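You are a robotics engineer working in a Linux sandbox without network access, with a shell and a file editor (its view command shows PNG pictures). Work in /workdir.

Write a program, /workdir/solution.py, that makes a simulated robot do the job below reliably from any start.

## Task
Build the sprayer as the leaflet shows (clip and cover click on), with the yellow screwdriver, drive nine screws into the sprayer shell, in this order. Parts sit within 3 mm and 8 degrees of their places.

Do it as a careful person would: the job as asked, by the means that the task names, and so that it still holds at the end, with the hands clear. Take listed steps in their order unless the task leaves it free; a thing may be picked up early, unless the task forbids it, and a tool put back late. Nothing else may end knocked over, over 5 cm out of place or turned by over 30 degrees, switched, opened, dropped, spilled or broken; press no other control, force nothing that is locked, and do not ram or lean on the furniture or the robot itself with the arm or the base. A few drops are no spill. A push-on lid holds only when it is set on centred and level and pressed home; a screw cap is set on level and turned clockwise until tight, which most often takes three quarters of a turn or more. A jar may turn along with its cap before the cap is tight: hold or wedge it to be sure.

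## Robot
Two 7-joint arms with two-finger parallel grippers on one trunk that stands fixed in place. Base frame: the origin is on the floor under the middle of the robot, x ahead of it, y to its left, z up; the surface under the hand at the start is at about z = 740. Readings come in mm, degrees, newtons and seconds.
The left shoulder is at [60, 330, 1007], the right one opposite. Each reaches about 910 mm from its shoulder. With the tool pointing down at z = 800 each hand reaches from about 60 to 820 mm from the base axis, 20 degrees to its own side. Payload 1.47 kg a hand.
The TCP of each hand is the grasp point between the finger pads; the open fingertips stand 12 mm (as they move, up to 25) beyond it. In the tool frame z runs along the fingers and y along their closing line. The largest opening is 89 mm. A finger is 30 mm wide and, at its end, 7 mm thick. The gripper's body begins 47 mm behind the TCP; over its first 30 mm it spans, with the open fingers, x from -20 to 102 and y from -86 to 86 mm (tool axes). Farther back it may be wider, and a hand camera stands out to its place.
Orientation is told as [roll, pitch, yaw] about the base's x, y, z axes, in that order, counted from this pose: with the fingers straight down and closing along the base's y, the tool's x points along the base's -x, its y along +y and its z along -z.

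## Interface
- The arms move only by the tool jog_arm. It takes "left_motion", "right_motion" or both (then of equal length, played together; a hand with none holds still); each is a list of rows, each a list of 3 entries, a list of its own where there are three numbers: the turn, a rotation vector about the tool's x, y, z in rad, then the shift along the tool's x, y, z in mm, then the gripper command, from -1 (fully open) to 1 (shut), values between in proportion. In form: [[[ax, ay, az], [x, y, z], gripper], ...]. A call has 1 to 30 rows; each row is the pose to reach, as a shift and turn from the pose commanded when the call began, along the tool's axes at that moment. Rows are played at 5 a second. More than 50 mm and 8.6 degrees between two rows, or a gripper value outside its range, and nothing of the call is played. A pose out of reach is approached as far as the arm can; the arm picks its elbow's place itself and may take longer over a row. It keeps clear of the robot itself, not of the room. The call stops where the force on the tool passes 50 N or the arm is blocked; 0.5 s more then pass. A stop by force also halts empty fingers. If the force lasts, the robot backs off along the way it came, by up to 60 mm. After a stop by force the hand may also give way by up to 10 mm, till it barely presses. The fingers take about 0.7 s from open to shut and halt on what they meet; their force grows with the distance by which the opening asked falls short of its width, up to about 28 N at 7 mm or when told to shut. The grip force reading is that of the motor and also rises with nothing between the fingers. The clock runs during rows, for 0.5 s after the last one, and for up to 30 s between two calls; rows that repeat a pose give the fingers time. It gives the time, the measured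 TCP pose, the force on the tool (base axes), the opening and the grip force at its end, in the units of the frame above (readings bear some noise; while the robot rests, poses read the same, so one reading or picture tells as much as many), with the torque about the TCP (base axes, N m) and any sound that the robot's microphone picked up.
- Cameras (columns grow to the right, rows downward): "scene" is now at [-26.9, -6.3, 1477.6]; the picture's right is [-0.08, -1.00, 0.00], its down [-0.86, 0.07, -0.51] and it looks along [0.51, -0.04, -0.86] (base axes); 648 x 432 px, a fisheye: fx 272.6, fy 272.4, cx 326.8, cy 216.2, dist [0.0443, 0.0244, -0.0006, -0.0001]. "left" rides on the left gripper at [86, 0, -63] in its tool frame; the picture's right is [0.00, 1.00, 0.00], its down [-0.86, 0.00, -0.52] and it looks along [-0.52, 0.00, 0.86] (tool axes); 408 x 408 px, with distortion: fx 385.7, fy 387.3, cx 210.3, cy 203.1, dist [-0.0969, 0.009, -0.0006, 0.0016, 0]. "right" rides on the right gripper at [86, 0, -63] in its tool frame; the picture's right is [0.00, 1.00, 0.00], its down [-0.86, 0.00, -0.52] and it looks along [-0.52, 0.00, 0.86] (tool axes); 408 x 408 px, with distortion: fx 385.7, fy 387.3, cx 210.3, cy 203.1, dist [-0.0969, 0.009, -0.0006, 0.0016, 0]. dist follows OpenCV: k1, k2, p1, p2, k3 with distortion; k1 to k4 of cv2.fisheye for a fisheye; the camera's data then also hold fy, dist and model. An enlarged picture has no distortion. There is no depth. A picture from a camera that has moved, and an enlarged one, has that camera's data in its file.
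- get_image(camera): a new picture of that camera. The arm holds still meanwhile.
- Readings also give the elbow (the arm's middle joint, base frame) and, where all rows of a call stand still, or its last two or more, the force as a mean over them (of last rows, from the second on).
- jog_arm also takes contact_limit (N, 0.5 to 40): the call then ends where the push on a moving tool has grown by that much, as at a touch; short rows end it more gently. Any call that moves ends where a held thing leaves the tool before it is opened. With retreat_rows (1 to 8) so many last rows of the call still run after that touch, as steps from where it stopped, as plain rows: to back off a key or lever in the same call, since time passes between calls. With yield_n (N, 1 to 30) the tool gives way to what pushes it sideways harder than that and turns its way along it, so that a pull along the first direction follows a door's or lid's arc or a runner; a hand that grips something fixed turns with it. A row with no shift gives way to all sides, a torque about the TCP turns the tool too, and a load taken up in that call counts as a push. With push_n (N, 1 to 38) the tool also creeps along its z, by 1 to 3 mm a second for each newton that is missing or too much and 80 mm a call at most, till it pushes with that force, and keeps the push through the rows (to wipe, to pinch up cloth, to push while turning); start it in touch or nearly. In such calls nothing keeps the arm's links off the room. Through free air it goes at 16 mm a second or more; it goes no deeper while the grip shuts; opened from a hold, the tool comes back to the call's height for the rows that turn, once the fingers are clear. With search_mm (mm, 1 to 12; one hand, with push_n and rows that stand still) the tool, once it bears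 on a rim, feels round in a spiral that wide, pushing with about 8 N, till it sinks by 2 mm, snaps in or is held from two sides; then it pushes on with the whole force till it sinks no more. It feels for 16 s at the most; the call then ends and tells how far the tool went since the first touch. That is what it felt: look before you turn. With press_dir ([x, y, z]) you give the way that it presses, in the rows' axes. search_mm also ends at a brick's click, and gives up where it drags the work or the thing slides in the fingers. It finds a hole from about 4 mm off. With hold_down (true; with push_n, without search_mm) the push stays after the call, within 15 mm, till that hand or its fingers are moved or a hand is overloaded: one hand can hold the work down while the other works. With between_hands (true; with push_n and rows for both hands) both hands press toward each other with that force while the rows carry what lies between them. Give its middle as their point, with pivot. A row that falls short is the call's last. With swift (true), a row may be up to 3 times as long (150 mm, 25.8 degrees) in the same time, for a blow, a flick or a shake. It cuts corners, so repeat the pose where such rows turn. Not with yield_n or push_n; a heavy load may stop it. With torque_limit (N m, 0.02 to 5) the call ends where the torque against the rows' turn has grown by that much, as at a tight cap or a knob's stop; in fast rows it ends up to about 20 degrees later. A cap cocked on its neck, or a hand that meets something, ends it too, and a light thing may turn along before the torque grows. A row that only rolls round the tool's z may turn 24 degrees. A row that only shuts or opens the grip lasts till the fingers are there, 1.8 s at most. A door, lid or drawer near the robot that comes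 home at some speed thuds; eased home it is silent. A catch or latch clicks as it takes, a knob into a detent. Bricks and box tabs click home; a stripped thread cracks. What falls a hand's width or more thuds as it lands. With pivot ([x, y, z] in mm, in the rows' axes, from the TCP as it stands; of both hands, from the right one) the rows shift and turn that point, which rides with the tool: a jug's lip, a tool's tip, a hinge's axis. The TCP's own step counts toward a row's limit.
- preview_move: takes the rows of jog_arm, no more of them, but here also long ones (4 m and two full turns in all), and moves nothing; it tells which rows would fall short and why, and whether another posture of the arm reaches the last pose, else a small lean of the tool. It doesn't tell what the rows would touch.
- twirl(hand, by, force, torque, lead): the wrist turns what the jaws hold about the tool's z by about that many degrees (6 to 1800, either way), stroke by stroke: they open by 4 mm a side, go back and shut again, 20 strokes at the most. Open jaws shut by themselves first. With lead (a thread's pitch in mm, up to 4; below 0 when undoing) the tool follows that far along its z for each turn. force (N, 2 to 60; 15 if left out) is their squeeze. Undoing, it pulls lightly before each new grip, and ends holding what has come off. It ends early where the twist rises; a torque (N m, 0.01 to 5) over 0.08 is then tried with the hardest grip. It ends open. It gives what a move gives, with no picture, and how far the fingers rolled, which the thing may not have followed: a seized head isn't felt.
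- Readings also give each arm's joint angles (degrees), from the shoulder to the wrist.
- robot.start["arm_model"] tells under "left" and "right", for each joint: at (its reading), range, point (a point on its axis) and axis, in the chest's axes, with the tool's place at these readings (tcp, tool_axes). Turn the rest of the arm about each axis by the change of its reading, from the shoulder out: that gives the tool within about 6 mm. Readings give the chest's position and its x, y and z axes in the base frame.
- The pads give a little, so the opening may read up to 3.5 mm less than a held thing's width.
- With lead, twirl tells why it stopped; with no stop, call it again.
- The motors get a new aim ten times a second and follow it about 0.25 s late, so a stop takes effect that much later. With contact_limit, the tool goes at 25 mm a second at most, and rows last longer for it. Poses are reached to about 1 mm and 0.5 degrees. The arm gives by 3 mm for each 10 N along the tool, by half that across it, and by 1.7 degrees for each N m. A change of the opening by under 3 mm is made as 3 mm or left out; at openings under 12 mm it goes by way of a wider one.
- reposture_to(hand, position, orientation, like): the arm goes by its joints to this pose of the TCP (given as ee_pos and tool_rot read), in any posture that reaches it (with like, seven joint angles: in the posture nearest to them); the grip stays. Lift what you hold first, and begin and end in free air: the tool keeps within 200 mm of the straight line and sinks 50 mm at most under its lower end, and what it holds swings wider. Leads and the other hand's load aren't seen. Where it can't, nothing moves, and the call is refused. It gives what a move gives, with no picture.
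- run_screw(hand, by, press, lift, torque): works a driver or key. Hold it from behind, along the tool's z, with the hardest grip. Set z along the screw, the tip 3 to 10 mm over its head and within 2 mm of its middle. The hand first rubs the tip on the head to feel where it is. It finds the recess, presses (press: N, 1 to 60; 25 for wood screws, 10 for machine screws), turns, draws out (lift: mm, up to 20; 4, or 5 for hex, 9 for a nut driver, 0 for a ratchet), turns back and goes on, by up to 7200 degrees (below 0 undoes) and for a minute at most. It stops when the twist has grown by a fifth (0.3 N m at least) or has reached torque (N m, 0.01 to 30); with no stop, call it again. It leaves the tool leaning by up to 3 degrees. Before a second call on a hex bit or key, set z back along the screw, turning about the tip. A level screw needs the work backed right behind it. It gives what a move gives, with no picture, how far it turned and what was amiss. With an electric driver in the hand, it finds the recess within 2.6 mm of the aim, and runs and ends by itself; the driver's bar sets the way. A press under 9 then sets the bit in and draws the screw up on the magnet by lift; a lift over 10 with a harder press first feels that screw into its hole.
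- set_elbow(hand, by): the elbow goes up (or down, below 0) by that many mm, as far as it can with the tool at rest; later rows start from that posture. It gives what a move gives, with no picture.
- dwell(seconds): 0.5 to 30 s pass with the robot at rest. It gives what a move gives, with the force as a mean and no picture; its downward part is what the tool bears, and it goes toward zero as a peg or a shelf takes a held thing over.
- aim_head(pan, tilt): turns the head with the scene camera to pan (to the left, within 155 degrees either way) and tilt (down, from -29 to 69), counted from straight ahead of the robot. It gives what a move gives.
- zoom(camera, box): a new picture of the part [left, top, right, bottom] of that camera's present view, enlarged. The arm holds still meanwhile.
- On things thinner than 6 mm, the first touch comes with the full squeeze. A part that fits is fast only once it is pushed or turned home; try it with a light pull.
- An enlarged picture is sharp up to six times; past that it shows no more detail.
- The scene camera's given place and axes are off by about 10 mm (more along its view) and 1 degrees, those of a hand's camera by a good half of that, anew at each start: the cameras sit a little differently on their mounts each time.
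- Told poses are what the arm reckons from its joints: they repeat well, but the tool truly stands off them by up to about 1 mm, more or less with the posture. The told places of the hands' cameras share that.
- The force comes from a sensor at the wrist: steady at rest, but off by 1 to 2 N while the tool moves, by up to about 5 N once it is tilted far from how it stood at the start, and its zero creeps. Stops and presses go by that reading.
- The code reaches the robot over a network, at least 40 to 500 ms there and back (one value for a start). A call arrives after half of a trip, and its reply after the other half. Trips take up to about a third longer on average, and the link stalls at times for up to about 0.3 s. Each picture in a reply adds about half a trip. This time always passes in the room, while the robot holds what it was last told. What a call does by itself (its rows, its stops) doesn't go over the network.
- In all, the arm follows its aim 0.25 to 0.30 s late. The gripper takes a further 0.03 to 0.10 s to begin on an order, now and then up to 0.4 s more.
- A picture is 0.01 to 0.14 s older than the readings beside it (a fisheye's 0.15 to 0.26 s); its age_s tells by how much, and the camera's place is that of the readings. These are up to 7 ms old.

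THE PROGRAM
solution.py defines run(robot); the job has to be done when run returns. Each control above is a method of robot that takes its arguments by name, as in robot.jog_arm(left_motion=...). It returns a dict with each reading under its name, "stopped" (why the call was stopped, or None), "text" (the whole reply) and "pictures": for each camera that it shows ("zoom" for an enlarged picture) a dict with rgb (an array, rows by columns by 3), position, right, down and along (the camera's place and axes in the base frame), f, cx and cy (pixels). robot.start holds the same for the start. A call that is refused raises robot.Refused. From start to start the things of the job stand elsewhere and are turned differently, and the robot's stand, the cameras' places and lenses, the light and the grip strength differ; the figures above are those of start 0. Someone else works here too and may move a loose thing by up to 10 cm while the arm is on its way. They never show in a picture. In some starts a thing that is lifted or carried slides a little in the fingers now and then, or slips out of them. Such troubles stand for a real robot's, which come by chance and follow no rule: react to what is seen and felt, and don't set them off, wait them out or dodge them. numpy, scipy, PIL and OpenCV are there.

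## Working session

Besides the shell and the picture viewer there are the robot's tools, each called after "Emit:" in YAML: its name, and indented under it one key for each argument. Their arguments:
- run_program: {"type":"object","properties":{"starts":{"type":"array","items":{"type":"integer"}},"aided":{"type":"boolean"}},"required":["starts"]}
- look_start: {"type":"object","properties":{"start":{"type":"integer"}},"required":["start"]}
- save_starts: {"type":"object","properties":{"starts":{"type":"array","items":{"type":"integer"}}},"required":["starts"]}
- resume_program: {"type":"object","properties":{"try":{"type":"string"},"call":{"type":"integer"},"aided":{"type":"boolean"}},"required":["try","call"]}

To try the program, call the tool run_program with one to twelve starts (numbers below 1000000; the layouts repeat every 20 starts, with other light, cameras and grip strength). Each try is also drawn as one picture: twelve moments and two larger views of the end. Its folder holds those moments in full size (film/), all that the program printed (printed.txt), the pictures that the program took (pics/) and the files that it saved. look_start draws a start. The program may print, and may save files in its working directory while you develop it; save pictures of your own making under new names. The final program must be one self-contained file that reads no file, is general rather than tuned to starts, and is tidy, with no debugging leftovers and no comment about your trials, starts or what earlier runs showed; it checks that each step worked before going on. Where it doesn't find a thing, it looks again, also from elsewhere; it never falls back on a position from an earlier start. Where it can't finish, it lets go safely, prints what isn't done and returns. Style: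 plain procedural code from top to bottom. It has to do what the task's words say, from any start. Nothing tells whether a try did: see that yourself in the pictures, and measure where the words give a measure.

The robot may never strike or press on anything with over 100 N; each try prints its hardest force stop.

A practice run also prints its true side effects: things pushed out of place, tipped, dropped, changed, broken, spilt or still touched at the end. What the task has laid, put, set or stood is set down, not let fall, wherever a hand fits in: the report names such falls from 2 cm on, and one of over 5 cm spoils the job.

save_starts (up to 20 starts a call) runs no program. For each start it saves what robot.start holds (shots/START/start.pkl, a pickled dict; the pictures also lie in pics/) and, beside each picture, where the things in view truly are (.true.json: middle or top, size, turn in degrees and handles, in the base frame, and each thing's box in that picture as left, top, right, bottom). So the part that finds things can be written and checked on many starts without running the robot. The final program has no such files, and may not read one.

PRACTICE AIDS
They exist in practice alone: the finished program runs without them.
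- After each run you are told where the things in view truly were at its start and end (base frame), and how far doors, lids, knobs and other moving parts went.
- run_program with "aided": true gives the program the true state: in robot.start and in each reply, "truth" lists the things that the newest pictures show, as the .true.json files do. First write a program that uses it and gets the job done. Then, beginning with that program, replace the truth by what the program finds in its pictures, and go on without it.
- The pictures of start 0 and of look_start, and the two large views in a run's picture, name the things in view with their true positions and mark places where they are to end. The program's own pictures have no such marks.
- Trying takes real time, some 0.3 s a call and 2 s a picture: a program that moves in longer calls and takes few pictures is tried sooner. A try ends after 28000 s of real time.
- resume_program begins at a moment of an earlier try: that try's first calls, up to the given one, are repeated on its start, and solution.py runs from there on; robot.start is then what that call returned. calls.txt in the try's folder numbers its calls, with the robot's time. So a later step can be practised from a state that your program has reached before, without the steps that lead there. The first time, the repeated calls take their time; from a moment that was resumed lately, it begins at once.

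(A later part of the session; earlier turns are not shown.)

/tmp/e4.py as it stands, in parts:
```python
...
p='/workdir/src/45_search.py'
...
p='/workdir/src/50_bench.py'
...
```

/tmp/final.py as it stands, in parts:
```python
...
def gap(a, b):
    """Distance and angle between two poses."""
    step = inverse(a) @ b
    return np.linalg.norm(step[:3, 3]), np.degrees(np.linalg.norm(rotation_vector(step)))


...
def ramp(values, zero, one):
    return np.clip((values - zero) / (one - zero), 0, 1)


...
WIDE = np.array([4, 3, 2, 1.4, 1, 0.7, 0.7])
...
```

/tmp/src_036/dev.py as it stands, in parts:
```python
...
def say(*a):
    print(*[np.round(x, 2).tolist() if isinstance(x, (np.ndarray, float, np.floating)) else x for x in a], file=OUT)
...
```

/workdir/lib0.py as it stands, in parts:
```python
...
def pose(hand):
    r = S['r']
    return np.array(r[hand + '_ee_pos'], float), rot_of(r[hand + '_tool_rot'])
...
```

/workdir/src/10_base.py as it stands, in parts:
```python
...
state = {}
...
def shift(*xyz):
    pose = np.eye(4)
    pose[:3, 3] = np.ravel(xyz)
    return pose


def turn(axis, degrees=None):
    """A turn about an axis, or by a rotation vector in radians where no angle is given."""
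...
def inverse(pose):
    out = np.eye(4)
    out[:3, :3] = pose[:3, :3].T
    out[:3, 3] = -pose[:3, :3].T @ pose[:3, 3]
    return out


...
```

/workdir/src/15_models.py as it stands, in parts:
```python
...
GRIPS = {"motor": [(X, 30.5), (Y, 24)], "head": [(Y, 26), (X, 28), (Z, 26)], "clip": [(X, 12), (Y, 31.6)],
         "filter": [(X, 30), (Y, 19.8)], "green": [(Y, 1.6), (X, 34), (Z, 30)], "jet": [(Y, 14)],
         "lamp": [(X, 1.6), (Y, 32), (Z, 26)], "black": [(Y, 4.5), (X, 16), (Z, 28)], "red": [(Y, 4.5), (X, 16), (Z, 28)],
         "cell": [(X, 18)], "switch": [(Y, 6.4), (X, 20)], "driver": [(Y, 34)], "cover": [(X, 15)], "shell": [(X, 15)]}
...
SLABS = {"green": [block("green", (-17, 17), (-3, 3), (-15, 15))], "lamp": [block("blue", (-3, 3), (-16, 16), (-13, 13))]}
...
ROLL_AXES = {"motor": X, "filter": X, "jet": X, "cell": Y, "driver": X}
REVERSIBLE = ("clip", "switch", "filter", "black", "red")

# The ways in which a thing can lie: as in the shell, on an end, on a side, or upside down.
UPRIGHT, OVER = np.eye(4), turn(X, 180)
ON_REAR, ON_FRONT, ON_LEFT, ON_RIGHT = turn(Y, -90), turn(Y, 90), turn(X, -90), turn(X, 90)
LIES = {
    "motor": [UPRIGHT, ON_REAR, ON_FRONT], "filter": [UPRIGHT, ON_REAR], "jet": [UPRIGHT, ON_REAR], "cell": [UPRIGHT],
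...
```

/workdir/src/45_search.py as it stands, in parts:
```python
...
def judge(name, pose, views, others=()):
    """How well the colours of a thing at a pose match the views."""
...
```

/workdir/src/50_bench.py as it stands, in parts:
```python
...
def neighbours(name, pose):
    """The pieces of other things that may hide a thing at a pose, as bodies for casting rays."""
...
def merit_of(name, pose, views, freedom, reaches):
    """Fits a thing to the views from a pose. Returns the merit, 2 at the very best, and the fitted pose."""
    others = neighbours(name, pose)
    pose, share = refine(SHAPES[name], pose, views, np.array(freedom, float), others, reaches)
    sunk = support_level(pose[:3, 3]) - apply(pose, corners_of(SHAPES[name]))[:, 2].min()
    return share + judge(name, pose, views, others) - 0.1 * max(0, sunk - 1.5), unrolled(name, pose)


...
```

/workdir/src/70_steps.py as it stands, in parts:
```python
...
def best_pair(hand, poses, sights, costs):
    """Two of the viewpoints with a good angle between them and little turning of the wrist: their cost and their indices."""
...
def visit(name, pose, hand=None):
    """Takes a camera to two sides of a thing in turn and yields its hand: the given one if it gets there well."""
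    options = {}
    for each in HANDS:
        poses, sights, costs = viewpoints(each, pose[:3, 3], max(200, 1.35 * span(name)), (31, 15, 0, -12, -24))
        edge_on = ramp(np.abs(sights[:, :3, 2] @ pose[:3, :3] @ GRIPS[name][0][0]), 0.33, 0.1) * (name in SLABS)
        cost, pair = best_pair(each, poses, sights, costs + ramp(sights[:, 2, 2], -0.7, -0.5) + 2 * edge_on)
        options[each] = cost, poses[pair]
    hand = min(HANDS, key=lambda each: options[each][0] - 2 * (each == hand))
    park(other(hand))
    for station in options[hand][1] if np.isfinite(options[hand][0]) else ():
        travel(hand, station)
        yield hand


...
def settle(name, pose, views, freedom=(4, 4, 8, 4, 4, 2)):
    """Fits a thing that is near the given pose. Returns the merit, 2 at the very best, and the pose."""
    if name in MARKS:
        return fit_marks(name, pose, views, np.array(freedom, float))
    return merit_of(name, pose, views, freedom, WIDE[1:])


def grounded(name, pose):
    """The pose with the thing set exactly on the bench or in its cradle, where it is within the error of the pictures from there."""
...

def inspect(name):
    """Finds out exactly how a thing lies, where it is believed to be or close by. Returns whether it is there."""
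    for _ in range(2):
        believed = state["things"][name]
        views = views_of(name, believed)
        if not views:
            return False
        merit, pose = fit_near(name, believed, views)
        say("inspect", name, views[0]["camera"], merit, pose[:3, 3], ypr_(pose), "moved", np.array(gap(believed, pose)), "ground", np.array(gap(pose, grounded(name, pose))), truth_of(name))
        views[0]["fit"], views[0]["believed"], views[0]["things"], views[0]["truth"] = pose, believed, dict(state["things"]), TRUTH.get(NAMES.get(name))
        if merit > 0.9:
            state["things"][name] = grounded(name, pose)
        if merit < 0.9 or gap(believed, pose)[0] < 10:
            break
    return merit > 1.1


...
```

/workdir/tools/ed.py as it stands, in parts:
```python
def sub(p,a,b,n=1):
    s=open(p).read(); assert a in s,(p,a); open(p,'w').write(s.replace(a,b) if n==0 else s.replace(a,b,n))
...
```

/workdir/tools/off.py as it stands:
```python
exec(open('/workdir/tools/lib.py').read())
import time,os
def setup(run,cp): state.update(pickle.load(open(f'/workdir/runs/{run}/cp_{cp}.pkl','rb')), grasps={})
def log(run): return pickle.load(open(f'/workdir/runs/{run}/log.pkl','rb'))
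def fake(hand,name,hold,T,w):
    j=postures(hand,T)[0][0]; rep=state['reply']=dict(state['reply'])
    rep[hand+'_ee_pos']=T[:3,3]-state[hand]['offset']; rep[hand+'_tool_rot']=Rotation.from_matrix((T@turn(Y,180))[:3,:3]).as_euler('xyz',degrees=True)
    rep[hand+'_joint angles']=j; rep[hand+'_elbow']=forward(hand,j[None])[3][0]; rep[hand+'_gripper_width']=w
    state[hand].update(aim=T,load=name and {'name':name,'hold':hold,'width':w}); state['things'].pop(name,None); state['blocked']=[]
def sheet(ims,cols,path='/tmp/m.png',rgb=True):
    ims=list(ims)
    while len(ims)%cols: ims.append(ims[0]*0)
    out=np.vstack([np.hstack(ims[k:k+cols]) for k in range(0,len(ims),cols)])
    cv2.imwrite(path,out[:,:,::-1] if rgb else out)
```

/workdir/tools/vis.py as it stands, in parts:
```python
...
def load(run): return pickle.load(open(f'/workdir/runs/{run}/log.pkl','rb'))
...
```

View /tmp/m.png

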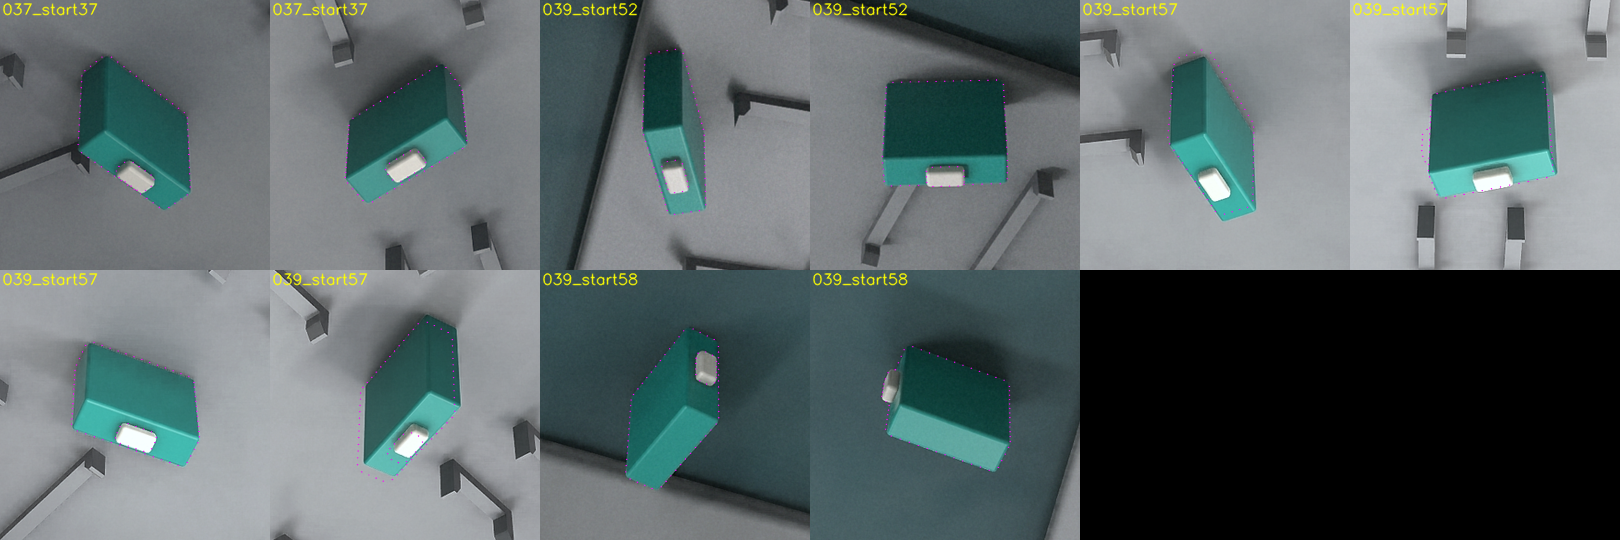

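```bash
cd /workdir && cat > /tmp/a10.py <<'EOF'
exec(open('/workdir/tools/off.py').read())
rows=pickle.load(open('/tmp/switch.pkl','rb'))
for run,vs in rows:
    setup(run,'switch'); state['things']=vs[0]['things']; p=vs[0]['fit']; out=[]
    c=shift(0,0,-0.85)
    for a in (0,90,180,270):
        q=p@c@turn(Y,a)@inverse(c); oth=neighbours('switch',q)
        m,q=merit_of('switch',q,vs,(8,8,8,4,4,4),WIDE[1:]); j=judge('switch',q,vs,oth)
        out.append((m-j,j))
    out=np.array(out); print(run,vs[0]['camera'],np.round(p[2,:3]),'share',out[:,0],'colour',out[:,1],'margin %.2f'%(out[0].sum()-out[1:].sum(1).max()))
EOF
python /tmp/a10.py
```

```text
036_start10 right [-0. -0.  1.] share [0.94 0.66 0.94 0.73] colour [0.86 0.66 0.76 0.71] margin 0.10
036_start13 right [0. 0. 1.] share [1.   0.75 0.93 0.82] colour [0.87 0.67 0.76 0.73] margin 0.18
036_start14 left [-0. -1.  0.] share [0.91 0.61 0.81 0.62] colour [0.37 0.24 0.32 0.27] margin 0.14
036_start14 right [ 0. -0.  1.] share [0.92 0.81 0.87 0.87] colour [0.81 0.65 0.71 0.65] margin 0.16
036_start15 left [-0. -0.  1.] share [0.99 0.79 0.97 0.75] colour [0.87 0.74 0.76 0.67] margin 0.13
036_start16 left [-0. -0.  1.] share [1.   0.89 0.97 0.83] colour [0.89 0.71 0.76 0.66] margin 0.15
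036_start17 left [ 0. -0.  1.] share [0.81 0.78 0.76 0.71] colour [0.7  0.64 0.62 0.58] margin 0.09
036_start18 left [ 1.  0. -0.] share [0.98 0.63 0.97 0.75] colour [0.77 0.6  0.71 0.67] margin 0.08
036_start19 left [-0. -1.  0.] share [0.82 0.64 0.7  0.65] colour [0.36 0.24 0.31 0.26] margin 0.17
036_start19 left [-0.  0.  1.] share [0.99 0.86 0.99 0.79] colour [0.86 0.73 0.76 0.66] margin 0.11
036_start3 right [0. 0. 1.] share [0.99 0.76 0.97 0.81] colour [0.82 0.61 0.69 0.67] margin 0.15
037_start15 left [ 0. -0.  1.] share [0.96 0.78 0.95 0.72] colour [0.85 0.72 0.75 0.66] margin 0.12
037_start20 left [0. 0. 1.] share [0.99 0.9  0.94 0.78] colour [0.87 0.73 0.76 0.66] margin 0.15
037_start33 right [-0.  0.  1.] share [0.95 0.77 0.86 0.73] colour [0.82 0.67 0.72 0.64] margin 0.20
037_start35 left [ 0. -0.  1.] share [1.   0.84 1.   0.73] colour [0.93 0.78 0.81 0.71] margin 0.11
037_start36 left [-0. -0.  1.] share [0.84 0.73 0.84 0.66] colour [0.71 0.58 0.62 0.55] margin 0.09
037_start37 left [0. 0. 1.] share [1.   0.81 0.98 0.71] colour [0.75 0.66 0.66 0.62] margin 0.12
037_start39 left [-0. -1.  0.] share [0.96 0.67 0.87 0.65] colour [0.92 0.82 0.87 0.83] margin 0.13
037_start39 left [0. 0. 1.] share [0.98 0.83 0.97 0.89] colour [0.8  0.62 0.68 0.66] margin 0.13
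037_start50 left [0. 0. 1.] share [0.98 0.84 0.91 0.84] colour [0.84 0.68 0.74 0.69] margin 0.17
038_start41 left [0. 0. 1.] share [0.99 0.81 0.98 0.8 ] colour [0.81 0.62 0.72 0.68] margin 0.10
038_start42 left [0. 0. 1.] share [0.96 0.75 0.91 0.84] colour [0.85 0.66 0.76 0.72] margin 0.15
038_start43 left [-0.  0.  1.] share [0.97 0.82 0.88 0.8 ] colour [0.77 0.63 0.67 0.6 ] margin 0.19
038_start44 left [0. 0. 1.] share [0.99 0.78 0.98 0.76] colour [0.87 0.73 0.77 0.67] margin 0.11
038_start45 left [0. 0. 1.] share [1.   0.89 0.97 0.79] colour [0.87 0.7  0.74 0.65] margin 0.15
038_start46 left [0. 0. 1.] share [0.97 0.89 0.88 0.84] colour [0.91 0.75 0.78 0.72] margin 0.22
038_start47 left [-0. -0.  1.] share [1.   0.74 0.99 0.86] colour [0.68 0.55 0.59 0.6 ] margin 0.10
038_start48 right [-0.  0.  1.] share [0.96 0.76 0.95 0.78] colour [0.8  0.6  0.7  0.66] margin 0.11
038_start49 left [ 0. -0.  1.] share [0.86 0.74 0.69 0.66] colour [0.83 0.7  0.74 0.64] margin 0.25
038_start51 left [ 0. -0.  1.] share [0.97 0.85 0.96 0.75] colour [0.83 0.7  0.73 0.62] margin 0.11
039_start52 left [-0. -0.  1.] share [0.99 0.78 0.94 0.7 ] colour [0.64 0.57 0.56 0.49] margin 0.14
039_start53 right [-0. -0.  1.] share [1.   0.8  1.   0.89] colour [0.9  0.71 0.79 0.77] margin 0.10
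039_start55 left [0. 0. 1.] share [0.94 0.91 0.94 0.81] colour [0.89 0.73 0.76 0.67] margin 0.13
039_start56 left [-0. -0.  1.] share [0.92 0.75 0.88 0.66] colour [0.76 0.61 0.64 0.57] margin 0.16
039_start57 left [ 1. -0.  0.] share [0.82 0.79 0.7  0.68] colour [0.62 0.68 0.56 0.62] margin -0.02
039_start57 left [-0.  0.  1.] share [0.74 0.61 0.71 0.55] colour [0.59 0.53 0.53 0.47] margin 0.09
039_start58 left [ 1.  0. -0.] share [0.99 0.57 0.87 0.71] colour [0.79 0.61 0.73 0.69] margin 0.18
039_start60 right [ 0. -0.  1.] share [0.94 0.72 0.92 0.79] colour [0.88 0.69 0.77 0.73] margin 0.13
039_start62 left [-0. -0.  1.] share [0.97 0.79 0.92 0.72] colour [0.82 0.71 0.73 0.64] margin 0.14
```

```bash
cd /workdir && cat > /tmp/a10.py <<'EOF'
exec(open('/workdir/tools/off.py').read())
rows=pickle.load(open('/tmp/switch.pkl','rb'))
M=[]
for run,vs in rows:
    setup(run,'switch'); state['things']=vs[0]['things']; p=vs[0]['fit']; out=[]
    c=shift(0,0,-0.85)
    for a in (0,90,180,270):
        q0=p@c@turn(Y,a)@inverse(c); oth=neighbours('switch',q0); o=[]
        for v in vs:
            m,q=merit_of('switch',q0,[v],(2,2,2,2,2,2),WIDE[2:]); j=judge('switch',q,[v],oth); o.append((m-j,j))
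        out.append(np.mean(o,0))
    out=np.array(out); M.append((out[0].sum()-out[1:].sum(1).max(), out[0,1]-out[1:,1].max()))
    if min(M[-1])<0.06: print(run,vs[0]['camera'],np.round(p[2,:3]),'share',out[:,0],'colour',out[:,1],'margin %.2f %.2f'%M[-1])
print(np.sort(np.array(M),0).T)
EOF
python /tmp/a10.py
```

```text
036_start14 left [-0. -1.  0.] share [0.93 0.65 0.82 0.57] colour [0.36 0.24 0.32 0.27] margin 0.16 0.04
036_start19 left [-0. -1.  0.] share [0.88 0.64 0.78 0.57] colour [0.37 0.25 0.32 0.26] margin 0.15 0.05
037_start39 left [-0. -1.  0.] share [0.97 0.61 0.87 0.57] colour [0.92 0.81 0.87 0.82] margin 0.14 0.05
039_start57 left [ 1. -0.  0.] share [0.84 0.99 0.76 0.91] colour [0.65 0.72 0.58 0.63] margin -0.23 -0.07
[[-0.23  0.09  0.1   0.1   0.11  0.11  0.12  0.12  0.12  0.12  0.13  0.13  0.14  0.14  0.14  0.14  0.14  0.15  0.15  0.15  0.16  0.16  0.16  0.16  0.16  0.17  0.17
   0.17  0.17  0.17  0.17  0.18  0.18  0.18  0.18  0.18  0.21  0.21  0.25]
 [-0.07  0.04  0.05  0.05  0.06  0.06  0.06  0.08  0.09  0.09  0.09  0.09  0.09  0.1   0.1   0.1   0.1   0.1   0.1   0.1   0.1   0.11  0.11  0.11  0.11  0.11  0.11
   0.11  0.11  0.11  0.12  0.12  0.12  0.12  0.12  0.13  0.13  0.13  0.13]]
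```

```bash
cd /workdir && cat > /tmp/a11.py <<'EOF'
exec(open('/workdir/tools/off.py').read())
ALT={'head':[turn(X,a) for a in (90,180,270)],'black':[turn(Y,180),turn(X,180)],'red':[turn(Y,180),turn(X,180)],
 'green':[turn(Y,180),turn(X,180),turn(Z,180)],'lamp':[turn(Z,180)]}
M={k:[] for k in ALT}
for d in sorted(glob.glob('/workdir/runs/03[789]_start*')):
    run=d.split('/')[-1]
    if not os.path.exists(d+'/log.pkl'): continue
    L=log(run); setup(run,'shell')
    for i,v in enumerate(L):
        n=v['tag']
        if n in ALT and 'believed' in v:
            vs=L[i:i+2]; state['things']=v['things']; p=v['fit']
            s=[np.mean([merit_of(n,p@a,[w],(2,2,2,2,2,2),WIDE[2:])[0] for w in vs]) for a in [np.eye(4)]+ALT[n]]
            if s[0]>1.1: M[n].append(s[0]-max(s[1:]))
            if s[0]>1.1 and M[n][-1]<0.04: print(run,n,np.array(s),p[:3,3],p[2,:3])
    del L
for k in M: print(k,np.sort(M[k])[:12],len(M[k]))
EOF
python /tmp/a11.py
```

```text
037_start50 green [1.88 1.88 1.   0.94] [595.15  82.16 762.93] [-0.    0.17  0.99]
038_start48 green [1.76 1.75 1.75 1.81] [ 709.76 -123.59  761.1 ] [-0.01  0.11  0.99]
038_start48 green [1.77 1.8  1.8  1.81] [ 710.13 -123.36  761.22] [-0.01  0.12  0.99]
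head [0.09 0.1  0.1  0.1  0.1  0.1  0.11 0.11 0.11 0.11 0.12 0.12] 32
black [0.38 0.45 0.47 0.48 0.49 0.5  0.51 0.53 0.54 0.56 0.56 0.58] 27
red [0.35 0.41 0.42 0.43 0.45 0.46 0.51 0.53 0.53 0.54 0.55 0.55] 29
green [-0.05 -0.03 -0.    0.04  0.11  0.15  0.21  0.21  0.35  0.36  0.4   0.4 ] 34
lamp [0.13 0.16 0.17 0.2  0.21 0.21 0.23 0.23 0.23 0.24 0.24 0.26] 26
```

```bash
cd /workdir && cat > /tmp/e7.py <<'EOF'
exec(open('/workdir/tools/ed.py').read())
p='/workdir/src/15_models.py'
sub(p,'''REVERSIBLE = ("clip", "switch", "filter", "black", "red")
''','''REVERSIBLE = ("clip", "switch", "filter", "black", "red")

# Turns after which a part shows the same outline, so that only its button or its arrow tells them apart.
LOOKALIKES = {"switch": [shift(0, 0, -0.85) @ turn(Y, angle) @ shift(0, 0, 0.85) for angle in (90, 180, 270)],
              "head": [turn(X, angle) for angle in (90, 180, 270)]}
''')
p='/workdir/src/70_steps.py'
sub(p,'def inspect(name):','''def right_way_round(name, pose, views):
    """Of the poses that look nearly like the given one, that which suits the views best when each is taken by itself."""
    if name not in LOOKALIKES:
        return pose
    poses = [pose] + [pose @ step for step in LOOKALIKES[name]]
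    best = np.argmax([sum(merit_of(name, each, [view], [2] * 6, WIDE[2:])[0] for view in views) for each in poses])
    if best: say("   TURNED", name, best)
    return settle(name, poses[best], views)[1] if best else pose


def inspect(name):''')
sub(p,'''            state["things"][name] = grounded(name, pose)
        if merit < 0.9 or gap(believed, pose)[0] < 10:
''','''            state["things"][name] = grounded(name, right_way_round(name, pose, views))
        if merit < 0.9 or (gap(believed, pose) < np.array([10, 45 if name in SLABS else 360])).all():
''')
sub(p,'''        edge_on = ramp(np.abs(sights[:, :3, 2] @ pose[:3, :3] @ GRIPS[name][0][0]), 0.33, 0.1) * (name in SLABS)
        cost, pair = best_pair(each, poses, sights, costs + ramp(sights[:, 2, 2], -0.7, -0.5) + 2 * edge_on)
''','''        facing = sights[:, :3, 2] @ pose[:3, :3] @ GRIPS[name][0][0]
        unclear = ramp(facing if name == "green" and name in state["lost"] else np.abs(facing), 0.33, 0.1) * (name in SLABS)
        cost, pair = best_pair(each, poses, sights, costs + ramp(sights[:, 2, 2], -0.7, -0.5) + 2 * unclear)
''')
sub(p,'''    """Takes a camera to two sides of a thing in turn and yields its hand: the given one if it gets there well."""''',
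'''    """Takes a camera to two sides of a thing in turn and yields its hand: the given one if it gets there well.

    A circuit board is not looked at edge on, and the green one, once it has fallen, from the side with the chips.
    """''')
EOF
python /tmp/e7.py; cat /tmp/main.py; tools/build.sh /tmp/main.py; python tools/final.py /tmp/final.py
```

```text
def run(robot):
    job(robot)
built
unused globals: []
shadows in adjust {'sightings'}
shadows in calibrate {'sightings'}
shadows in edge_offsets {'peak'}
shadows in grasps_of {'covered'}
long lines: [] lines: 2346
```

Emit:
run_program:
  starts: [72,74,77,79,81,88,66,67]

```text
start 72: the program ran to its end; ended at 1091 s after 743 calls; force stops 0; side effects: none; picture: runs/041_start72/film.png
truly, at the start (base frame, mm): pump motor middle [545.0, 270.0, 760.0], turned -98.0 degrees; pump head middle [367.0, 337.0, 756.0], turned 50.0 degrees; green circuit board middle [537.0, 134.0, 763.0], turned -93.0 degrees; line filter middle [478.0, 273.0, 758.0], turned -98.0 degrees; brass jet middle [475.0, 202.0, 755.0], turned 87.0 degrees; red contact middle [428.0, 229.0, 762.0], turned -93.0 degrees; sprayer cell middle [405.0, 287.0, 757.0], turned -93.0 degrees; teal micro switch middle [569.0, 213.0, 756.0], turned 112.0 degrees; orange motor clip middle [331.0, 18.0, 746.0], turned 43.0 degrees; sprayer cover middle [475.0, -418.0, 753.0], turned -104.0 degrees; yellow screwdriver middle [713.0, -312.0, 757.0], turned 129.0 degrees; sprayer shell middle [503.0, -100.0, 771.0], turned -90.0 degrees; grey parts board middle [465.0, 206.0, 749.0], turned -93.0 degrees; leaflet middle [801.0, 5.0, 873.0], turned -98.0 degrees; motor stock box middle [813.0, 410.0, 770.0], turned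 -88.0 degrees; motor stock box middle [808.0, 500.0, 770.0], turned -93.0 degrees
truly, at the end (base frame, mm): pump motor middle [563.0, -23.0, 778.0], turned -74.0 degrees; green circuit board middle [561.0, -97.0, 777.0], turned -90.0 degrees; line filter middle [563.0, -138.0, 778.0], turned -74.0 degrees; brass jet middle [563.0, -184.0, 778.0], turned 10.0 degrees; red contact middle [510.0, -25.0, 777.0], turned -90.0 degrees; sprayer cell middle [474.0, -24.0, 780.0], turned -90.0 degrees; teal micro switch middle [525.0, -62.0, 780.0], turned -90.0 degrees; sprayer cover middle [503.0, -99.0, 791.0], turned -90.0 degrees; yellow screwdriver middle [713.0, -312.0, 757.0], turned 129.0 degrees; sprayer shell middle [503.0, -100.0, 771.0], turned -90.0 degrees

start 74: the program ran to its end; ended at 1373 s after 805 calls; force stops 0; side effects: none; picture: runs/041_start74/film.png
truly, at the start (base frame, mm): pump motor middle [648.0, 293.0, 760.0], turned -100.0 degrees; pump head middle [401.0, 280.0, 753.0], turned 36.0 degrees; green circuit board middle [646.0, 157.0, 763.0], turned -90.0 degrees; line filter middle [581.0, 293.0, 758.0], turned -100.0 degrees; brass jet middle [581.0, 222.0, 755.0], turned 91.0 degrees; blue lamp board middle [581.0, 153.0, 761.0], turned -90.0 degrees; red contact middle [533.0, 247.0, 762.0], turned -90.0 degrees; black contact middle [483.0, 247.0, 762.0], turned -90.0 degrees; sprayer cell middle [507.0, 303.0, 757.0], turned -90.0 degrees; teal micro switch middle [560.0, 356.0, 743.0], turned -169.0 degrees; orange motor clip middle [712.0, 279.0, 746.0], turned -35.0 degrees; sprayer cover middle [528.0, -335.0, 753.0], turned -90.0 degrees; yellow screwdriver middle [375.0, 18.0, 757.0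], turned 161.0 degrees; sprayer shell middle [603.0, -50.0, 771.0], turned -90.0 degrees; grey parts board middle [571.0, 225.0, 749.0], turned -90.0 degrees
truly, at the end (base frame, mm): pump motor middle [662.0, 27.0, 778.0], turned -57.0 degrees; pump head middle [662.0, -8.0, 778.0], turned -90.0 degrees; green circuit board middle [660.0, -47.0, 777.0], turned -90.0 degrees; line filter middle [663.0, -88.0, 778.0], turned -56.0 degrees; brass jet middle [663.0, -133.0, 778.0], turned 30.0 degrees; blue lamp board middle [663.0, -140.0, 781.0], turned -90.0 degrees; red contact middle [609.0, 26.0, 777.0], turned -90.0 degrees; black contact middle [538.0, 26.0, 777.0], turned -90.0 degrees; sprayer cell middle [573.0, 26.0, 780.0], turned -90.0 degrees; teal micro switch middle [624.0, -12.0, 780.0], turned 90.0 degrees; orange motor clip middle [663.0, 27.0, 784.0], turned -90.0 degrees; sprayer cover middle [603.0, -49.0, 791.0], turned -90.0 degrees; yellow screwdriver middle [371.0, 20.0, 757.0], turned 162.0 degrees; sprayer shell middle [603.0, -50.0, 771.0], turned -90.0 degrees

start 77: the program ran to its end; ended at 1155 s after 813 calls; force stops 0; side effects: none; picture: runs/041_start77/film.png
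truly, at the start (base frame, mm): pump motor middle [476.0, 293.0, 760.0], turned -103.0 degrees; pump head middle [276.0, -39.0, 753.0], turned -67.0 degrees; green circuit board middle [469.0, 157.0, 763.0], turned -92.0 degrees; line filter middle [409.0, 296.0, 758.0], turned -103.0 degrees; brass jet middle [407.0, 225.0, 755.0], turned 89.0 degrees; blue lamp board middle [404.0, 156.0, 761.0], turned -92.0 degrees; sprayer cell middle [336.0, 308.0, 757.0], turned -92.0 degrees; teal micro switch middle [445.0, 231.0, 756.0], turned 105.0 degrees; orange motor clip middle [568.0, 369.0, 746.0], turned 24.0 degrees; sprayer cover middle [378.0, -438.0, 753.0], turned -11.0 degrees; yellow screwdriver middle [589.0, -342.0, 757.0], turned -17.0 degrees; sprayer shell middle [453.0, -50.0, 771.0], turned -90.0 degrees; grey parts board middle [396.0, 228.0, 749.0], turned -92.0 degrees; leaflet middle [736.0, 33.0, 873.0], turned -88.0 degrees; motor stock box middle [763.0, 460.0, 770.0], turned -88.0 degrees
truly, at the end (base frame, mm): pump motor middle [512.0, 27.0, 778.0], turned -79.0 degrees; green circuit board middle [510.0, -47.0, 777.0], turned -90.0 degrees; line filter middle [513.0, -88.0, 778.0], turned -80.0 degrees; brass jet middle [512.0, -133.0, 778.0], turned -37.0 degrees; blue lamp board middle [512.0, -140.0, 781.0], turned -90.0 degrees; sprayer cell middle [424.0, 26.0, 780.0], turned -90.0 degrees; teal micro switch middle [474.0, -13.0, 780.0], turned -90.0 degrees; orange motor clip middle [513.0, 27.0, 784.0], turned -90.0 degrees; sprayer cover middle [453.0, -50.0, 791.0], turned -90.0 degrees; yellow screwdriver middle [588.0, -341.0, 757.0], turned -16.0 degrees; sprayer shell middle [453.0, -50.0, 771.0], turned -90.0 degrees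; grey parts board middle [396.0, 228.0, 749.0], turned -92.0 degrees

start 79: the program ran to its end; ended at 1275 s after 823 calls; force stops 0; side effects: none; picture: runs/041_start79/film.png
truly, at the start (base frame, mm): pump motor middle [610.0, 285.0, 760.0], turned -92.0 degrees; pump head middle [780.0, 76.0, 753.0], turned 72.0 degrees; green circuit board middle [629.0, 151.0, 763.0], turned -81.0 degrees; line filter middle [544.0, 275.0, 758.0], turned -92.0 degrees; brass jet middle [555.0, 205.0, 755.0], turned 100.0 degrees; blue lamp board middle [565.0, 137.0, 761.0], turned -81.0 degrees; red contact middle [503.0, 222.0, 762.0], turned -81.0 degrees; black contact middle [454.0, 214.0, 762.0], turned -81.0 degrees; sprayer cell middle [469.0, 273.0, 757.0], turned -81.0 degrees; teal micro switch middle [678.0, 51.0, 743.0], turned 8.0 degrees; orange motor clip middle [420.0, -31.0, 746.0], turned -33.0 degrees; sprayer cover middle [553.0, -383.0, 753.0], turned 89.0 degrees; yellow screwdriver middle [432.0, -108.0, 760.0], turned 84.0 degrees; sprayer shell middle [603.0, -100.0, 771.0], turned -90.0 degrees; grey parts board middle [544.0, 206.0, 749.0], turned -81.0 degrees
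truly, at the end (base frame, mm): pump motor middle [663.0, -23.0, 778.0], turned -64.0 degrees; pump head middle [663.0, -58.0, 778.0], turned -90.0 degrees; green circuit board middle [661.0, -97.0, 777.0], turned -90.0 degrees; line filter middle [662.0, -138.0, 778.0], turned -66.0 degrees; brass jet middle [664.0, -183.0, 778.0], turned 21.0 degrees; blue lamp board middle [663.0, -190.0, 781.0], turned -90.0 degrees; red contact middle [609.0, -25.0, 777.0], turned -90.0 degrees; black contact middle [537.0, -25.0, 777.0], turned -90.0 degrees; sprayer cell middle [573.0, -25.0, 780.0], turned -90.0 degrees; teal micro switch middle [625.0, -62.0, 780.0], turned -90.0 degrees; sprayer cover middle [603.0, -99.0, 791.0], turned -90.0 degrees; yellow screwdriver middle [431.0, -108.0, 760.0], turned 83.0 degrees; sprayer shell middle [603.0, -99.0, 771.0], turned -90.0 degrees

start 81: the program ran to its end; ended at 1321 s after 897 calls; force stops 0; side effects: none; picture: runs/041_start81/film.png
truly, at the start (base frame, mm): pump motor middle [548.0, 293.0, 760.0], turned -93.0 degrees; pump head middle [345.0, 173.0, 757.0], turned -43.0 degrees; green circuit board middle [546.0, 157.0, 763.0], turned -90.0 degrees; line filter middle [481.0, 293.0, 758.0], turned -93.0 degrees; brass jet middle [481.0, 222.0, 755.0], turned 90.0 degrees; blue lamp board middle [481.0, 153.0, 761.0], turned -90.0 degrees; red contact middle [433.0, 247.0, 762.0], turned -90.0 degrees; black contact middle [383.0, 247.0, 762.0], turned -90.0 degrees; sprayer cell middle [407.0, 303.0, 757.0], turned -90.0 degrees; teal micro switch middle [553.0, 366.0, 750.0], turned 71.0 degrees; orange motor clip middle [600.0, 334.0, 749.0], turned -18.0 degrees; sprayer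 cover middle [561.0, -424.0, 753.0], turned 78.0 degrees; yellow screwdriver middle [634.0, -293.0, 757.0], turned 89.0 degrees; sprayer shell middle [419.0, -39.0, 771.0], turned 148.0 degrees; grey parts board middle [470.0, 225.0, 749.0], turned -90.0 degrees; leaflet middle [756.0, 82.0, 873.0], turned -84.0 degrees
truly, at the end (base frame, mm): pump motor middle [563.0, 27.0, 778.0], turned -53.0 degrees; pump head middle [563.0, -8.0, 778.0], turned -90.0 degrees; green circuit board middle [561.0, -47.0, 777.0], turned -90.0 degrees; line filter middle [562.0, -88.0, 778.0], turned -53.0 degrees; brass jet middle [563.0, -133.0, 778.0], turned 34.0 degrees; blue lamp board middle [563.0, -140.0, 781.0], turned -90.0 degrees; red contact middle [509.0, 26.0, 777.0], turned -90.0 degrees; black contact middle [438.0, 26.0, 777.0], turned -90.0 degrees; sprayer cell middle [473.0, 26.0, 780.0], turned -90.0 degrees; teal micro switch middle [525.0, -12.0, 780.0], turned -90.0 degrees; orange motor clip middle [563.0, 27.0, 784.0], turned -89.0 degrees; sprayer cover middle [503.0, -49.0, 791.0], turned -90.0 degrees; yellow screwdriver middle [633.0, -292.0, 757.0], turned 89.0 degrees; sprayer shell middle [503.0, -49.0, 771.0], turned -90.0 degrees; grey parts board middle [470.0, 225.0, 749.0], turned -90.0 degrees

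start 88: the program ran to its end; ended at 1236 s after 825 calls; force stops 0; side effects: none; picture: runs/041_start88/film.png
truly, at the start (base frame, mm): pump motor middle [660.0, 238.0, 760.0], turned -89.0 degrees; pump head middle [487.0, -29.0, 753.0], turned 141.0 degrees; green circuit board middle [687.0, 105.0, 763.0], turned -78.0 degrees; line filter middle [595.0, 224.0, 758.0], turned -89.0 degrees; brass jet middle [610.0, 155.0, 755.0], turned 103.0 degrees; blue lamp board middle [625.0, 87.0, 761.0], turned -78.0 degrees; red contact middle [558.0, 169.0, 762.0], turned -78.0 degrees; black contact middle [509.0, 158.0, 762.0], turned -78.0 degrees; sprayer cell middle [520.0, 218.0, 757.0], turned -78.0 degrees; teal micro switch middle [523.0, -125.0, 750.0], turned 107.0 degrees; orange motor clip middle [743.0, 68.0, 749.0], turned -37.0 degrees; sprayer cover middle [607.0, -462.0, 753.0], turned 21.0 degrees; yellow screwdriver middle [495.0, -233.0, 757.0], turned 31.0 degrees; sprayer shell middle [653.0, -150.0, 771.0], turned -90.0 degrees; grey parts board middle [599.0, 155.0, 749.0], turned -78.0 degrees
truly, at the end (base frame, mm): pump motor middle [712.0, -73.0, 778.0], turned -88.0 degrees; pump head middle [712.0, -108.0, 778.0], turned -90.0 degrees; green circuit board middle [711.0, -148.0, 777.0], turned -90.0 degrees; line filter middle [712.0, -188.0, 778.0], turned -88.0 degrees; brass jet middle [712.0, -233.0, 778.0], turned -84.0 degrees; blue lamp board middle [712.0, -240.0, 781.0], turned -90.0 degrees; red contact middle [658.0, -74.0, 777.0], turned -90.0 degrees; black contact middle [587.0, -74.0, 777.0], turned -90.0 degrees; sprayer cell middle [623.0, -74.0, 780.0], turned 90.0 degrees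; orange motor clip middle [713.0, -73.0, 784.0], turned -90.0 degrees; sprayer cover middle [653.0, -149.0, 791.0], turned -90.0 degrees; yellow screwdriver middle [496.0, -232.0, 757.0], turned 30.0 degrees; sprayer shell middle [653.0, -149.0, 771.0], turned -90.0 degrees

start 66: the program ran to its end; ended at 1337 s after 857 calls; force stops 0; side effects: none; picture: runs/041_start66/film.png
truly, at the start (base frame, mm): pump motor middle [589.0, 219.0, 760.0], turned -89.0 degrees; pump head middle [559.0, 36.0, 759.0], turned -75.0 degrees; green circuit board middle [621.0, 87.0, 763.0], turned -75.0 degrees; line filter middle [524.0, 202.0, 758.0], turned -89.0 degrees; brass jet middle [542.0, 134.0, 755.0], turned 105.0 degrees; blue lamp board middle [559.0, 67.0, 761.0], turned -75.0 degrees; red contact middle [489.0, 146.0, 762.0], turned -75.0 degrees; black contact middle [441.0, 133.0, 762.0], turned -75.0 degrees; sprayer cell middle [450.0, 193.0, 757.0], turned -75.0 degrees; teal micro switch middle [709.0, 0.0, 750.0], turned -128.0 degrees; orange motor clip middle [699.0, -85.0, 746.0], turned -26.0 degrees; sprayer cover middle [485.0, -540.0, 753.0], turned -81.0 degrees; yellow screwdriver middle [725.0, -263.0, 757.0], turned 49.0 degrees; sprayer shell middle [553.0, -150.0, 771.0], turned -90.0 degrees; grey parts board middle [531.0, 134.0, 749.0], turned -75.0 degrees
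truly, at the end (base frame, mm): pump motor middle [613.0, -73.0, 778.0], turned -61.0 degrees; pump head middle [613.0, -109.0, 778.0], turned -90.0 degrees; green circuit board middle [611.0, -148.0, 777.0], turned -90.0 degrees; line filter middle [613.0, -188.0, 778.0], turned -61.0 degrees; brass jet middle [613.0, -233.0, 778.0], turned 40.0 degrees; blue lamp board middle [613.0, -240.0, 781.0], turned -90.0 degrees; red contact middle [559.0, -74.0, 777.0], turned -90.0 degrees; black contact middle [488.0, -74.0, 777.0], turned -90.0 degrees; sprayer cell middle [524.0, -74.0, 780.0], turned -90.0 degrees; teal micro switch middle [575.0, -112.0, 780.0], turned 90.0 degrees; sprayer cover middle [553.0, -149.0, 791.0], turned -90.0 degrees; yellow screwdriver middle [725.0, -260.0, 757.0], turned 50.0 degrees; sprayer shell middle [553.0, -149.0, 771.0], turned -90.0 degrees

start 67: the program ran to its end; ended at 1188 s after 788 calls; force stops 0; side effects: none; picture: runs/041_start67/film.png
truly, at the start (base frame, mm): pump motor middle [625.0, 248.0, 760.0], turned -112.0 degrees; pump head middle [702.0, -37.0, 753.0], turned 45.0 degrees; green circuit board middle [595.0, 116.0, 763.0], turned -102.0 degrees; line filter middle [559.0, 262.0, 758.0], turned -112.0 degrees; brass jet middle [545.0, 192.0, 755.0], turned 79.0 degrees; blue lamp board middle [531.0, 125.0, 761.0], turned -102.0 degrees; red contact middle [503.0, 227.0, 762.0], turned -102.0 degrees; black contact middle [454.0, 237.0, 762.0], turned -102.0 degrees; sprayer cell middle [488.0, 287.0, 757.0], turned -102.0 degrees; teal micro switch middle [590.0, 243.0, 756.0], turned 79.0 degrees; orange motor clip middle [699.0, 65.0, 746.0], turned 28.0 degrees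; sprayer cover middle [528.0, -515.0, 753.0], turned -41.0 degrees; yellow screwdriver middle [712.0, -224.0, 757.0], turned 170.0 degrees; sprayer shell middle [553.0, -100.0, 771.0], turned -90.0 degrees; grey parts board middle [535.0, 197.0, 749.0], turned -102.0 degrees
truly, at the end (base frame, mm): pump motor middle [613.0, -23.0, 778.0], turned -76.0 degrees; green circuit board middle [611.0, -98.0, 777.0], turned -90.0 degrees; line filter middle [614.0, -139.0, 778.0], turned -76.0 degrees; brass jet middle [614.0, -184.0, 778.0], turned 1.0 degrees; blue lamp board middle [613.0, -190.0, 781.0], turned -90.0 degrees; red contact middle [559.0, -25.0, 777.0], turned -90.0 degrees; black contact middle [488.0, -25.0, 777.0], turned -90.0 degrees; sprayer cell middle [523.0, -25.0, 780.0], turned -90.0 degrees; teal micro switch middle [575.0, -63.0, 780.0], turned -90.0 degrees; orange motor clip middle [613.0, -23.0, 784.0], turned -89.0 degrees; sprayer cover middle [553.0, -99.0, 791.0], turned -90.0 degrees; yellow screwdriver middle [712.0, -224.0, 757.0], turned 171.0 degrees; sprayer shell middle [553.0, -100.0, 771.0], turned -90.0 degrees
```

```bash
cd /workdir; python tools/summ.py 041; for d in runs/041_*; do echo $d; cat $d/printed.txt | head; done; wc -l src/*.py
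```

```text
## 041_start66
   clip | plan clip right False 6.46 31.6 0.0 hold
   clip | TROUBLE the clip has moved 214.4
   clip | inspect clip right -0.37 [674.05, -90.32, 749.49] [1.19, -0.38, -1.36] moved [26.06, 161.78] ground 
   clip | spots clip scene [[759.4, -166.8, 748.0]] near [699.26, -84.7, 746.0]
   clip | plan clip right False 6.82 31.6 0.0 hold
   filter | via (450, 260, 940) False
   lamp | placed lamp 1 -0.42 [0.1, -0.44, -0.42]
   screws | DONE ['screws'] 1336.8 229.49
   screws min 0.42
## 041_start67
   clip | plan clip left False 6.53 31.6 0.0 hold 
   clip | TROUBLE the clip has moved 197.6
   clip | inspect clip left -0.49 [687.13, 38.71, 755.58] [2.08, 1.82, -91.88] moved [30.65, 106.98] ground [0
   clip | spots clip scene [[741.44, 15.61, 748.0]] near [699.19, 65.22, 746.0]
   clip | plan clip left False 7.49 31.6 0.0 hold 
   screws | well 2 1 depth 7.52
   screws | well 3 1 depth 7.02
   screws | watch cost inf 0
   screws | DONE ['screws'] 1187.8 208.3
   screws min 0.33
## 041_start72
   clip | plan clip left False 6.36 31.6 0.0 hold 
   clip | refused
   clip | via (450, 260, 940) True
   green | placed green 1 -0.22 [0.07, 0.47, -0.2]
   screws | watch cost 11.99 1
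   screws | DONE ['screws'] 1091.1 186.55
   screws min 0.38
## 041_start74
   head | TROUBLE the head has moved 188.7
   head | inspect head left 0.26 [389.87, 244.28, 772.58] [-82.55, -7.09, -134.8] moved [42.49, 162.97] ground
   head | spots head scene [[422.77, 193.66, 748.0], [625.08, 296.94, 765.93], [625.27, 271.88, 765.94], [437.93, 194.05, 748.0]] near [401.02, 280.3, 753.0]
   clip | plan clip left False 6.59 31.6 0.0 hold 
   switch | plan switch left False 6.51 20 0.0 hold 
   cover | seated lamp right 0.92 [-0.04, 0.38, -0.09] [0.08, -0.0, 0.1]
   screws | inspect driver right 1.39 [374.66, 18.33, 757.6] [-108.54, 0.09, -0.0] moved [1.03, 0.26] ground [0.
   screws | DONE ['screws'] 1372.7 222.11
   screws min 0.42
## 041_start77
   clip | plan clip left False 6.76 31.6 0.0 hold 
   screws | DONE ['screws'] 1155.1 172.37
   screws min 0.43
## 041_start79
   head | plan head left False 2.16 28 0.0 hold [0
   head | watch cost 15.15 1
   clip | plan clip right False 6.41 31.6 0.0 hold
   switch | plan switch left False 7.76 20 0.0 hold 
   screws | watch cost 4.98 3
   screws | watch cost 3.27 3
   screws | DONE ['screws'] 1274.6 209.53
   screws min 0.44
## 041_start81
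   clip | plan clip left False 7.36 31.6 0.0 hold 
   clip | watch cost 4.34 3
   clip | placed clip 1 1.68 [0.31, 0.15, 1.72]
   jet | TROUBLE the fingers missed the jet 569.6
   screws | placed driver 1 -0.1 [-0.73, -0.21, -0.07]
   screws | DONE ['screws'] 1321.1 193.59
   screws min 0.57
## 041_start88
   clip | plan clip right False 8.9 31.6 0.0 hold 
   filter | via (450, 260, 940) False
   cell | TROUBLE the left hand was stopped on its way: stopped in row 7 (left hand): the held thing left the tool; the commanded pose is now the measured one 651.4
   cell | let go: the cell has slipped out of the fingers
   cell | spots cell scene [[559.51, 78.92, 754.03]] near [584.57, 33.11, 806.43]
   cell | TROUBLE the cell has moved 680.7
   cell | inspect cell left 0.94 [598.16, 100.34, 755.63] [120.54, 0.0, 3.9] moved [43.46, 155.1] ground [0.0,
   switch | watch cost 14.98 1
   screws | placed driver 1 1.52 [0.12, 0.19, 1.52]
   screws | DONE ['screws'] 1235.6 199.73
   screws min 0.50
runs/041_start66
runs/041_start67
runs/041_start72
runs/041_start74
runs/041_start77
runs/041_start79
runs/041_start81
runs/041_start88
   442 src/10_base.py
    72 src/12_solids.py
   126 src/15_models.py
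    27 src/20_holes.py
   143 src/30_calibrate.py
   179 src/40_fit.py
   157 src/45_search.py
   285 src/50_bench.py
   257 src/60_plan.py
   652 src/70_steps.py
    60 src/80_run.py
    48 src/dev.py
  2448 total
```

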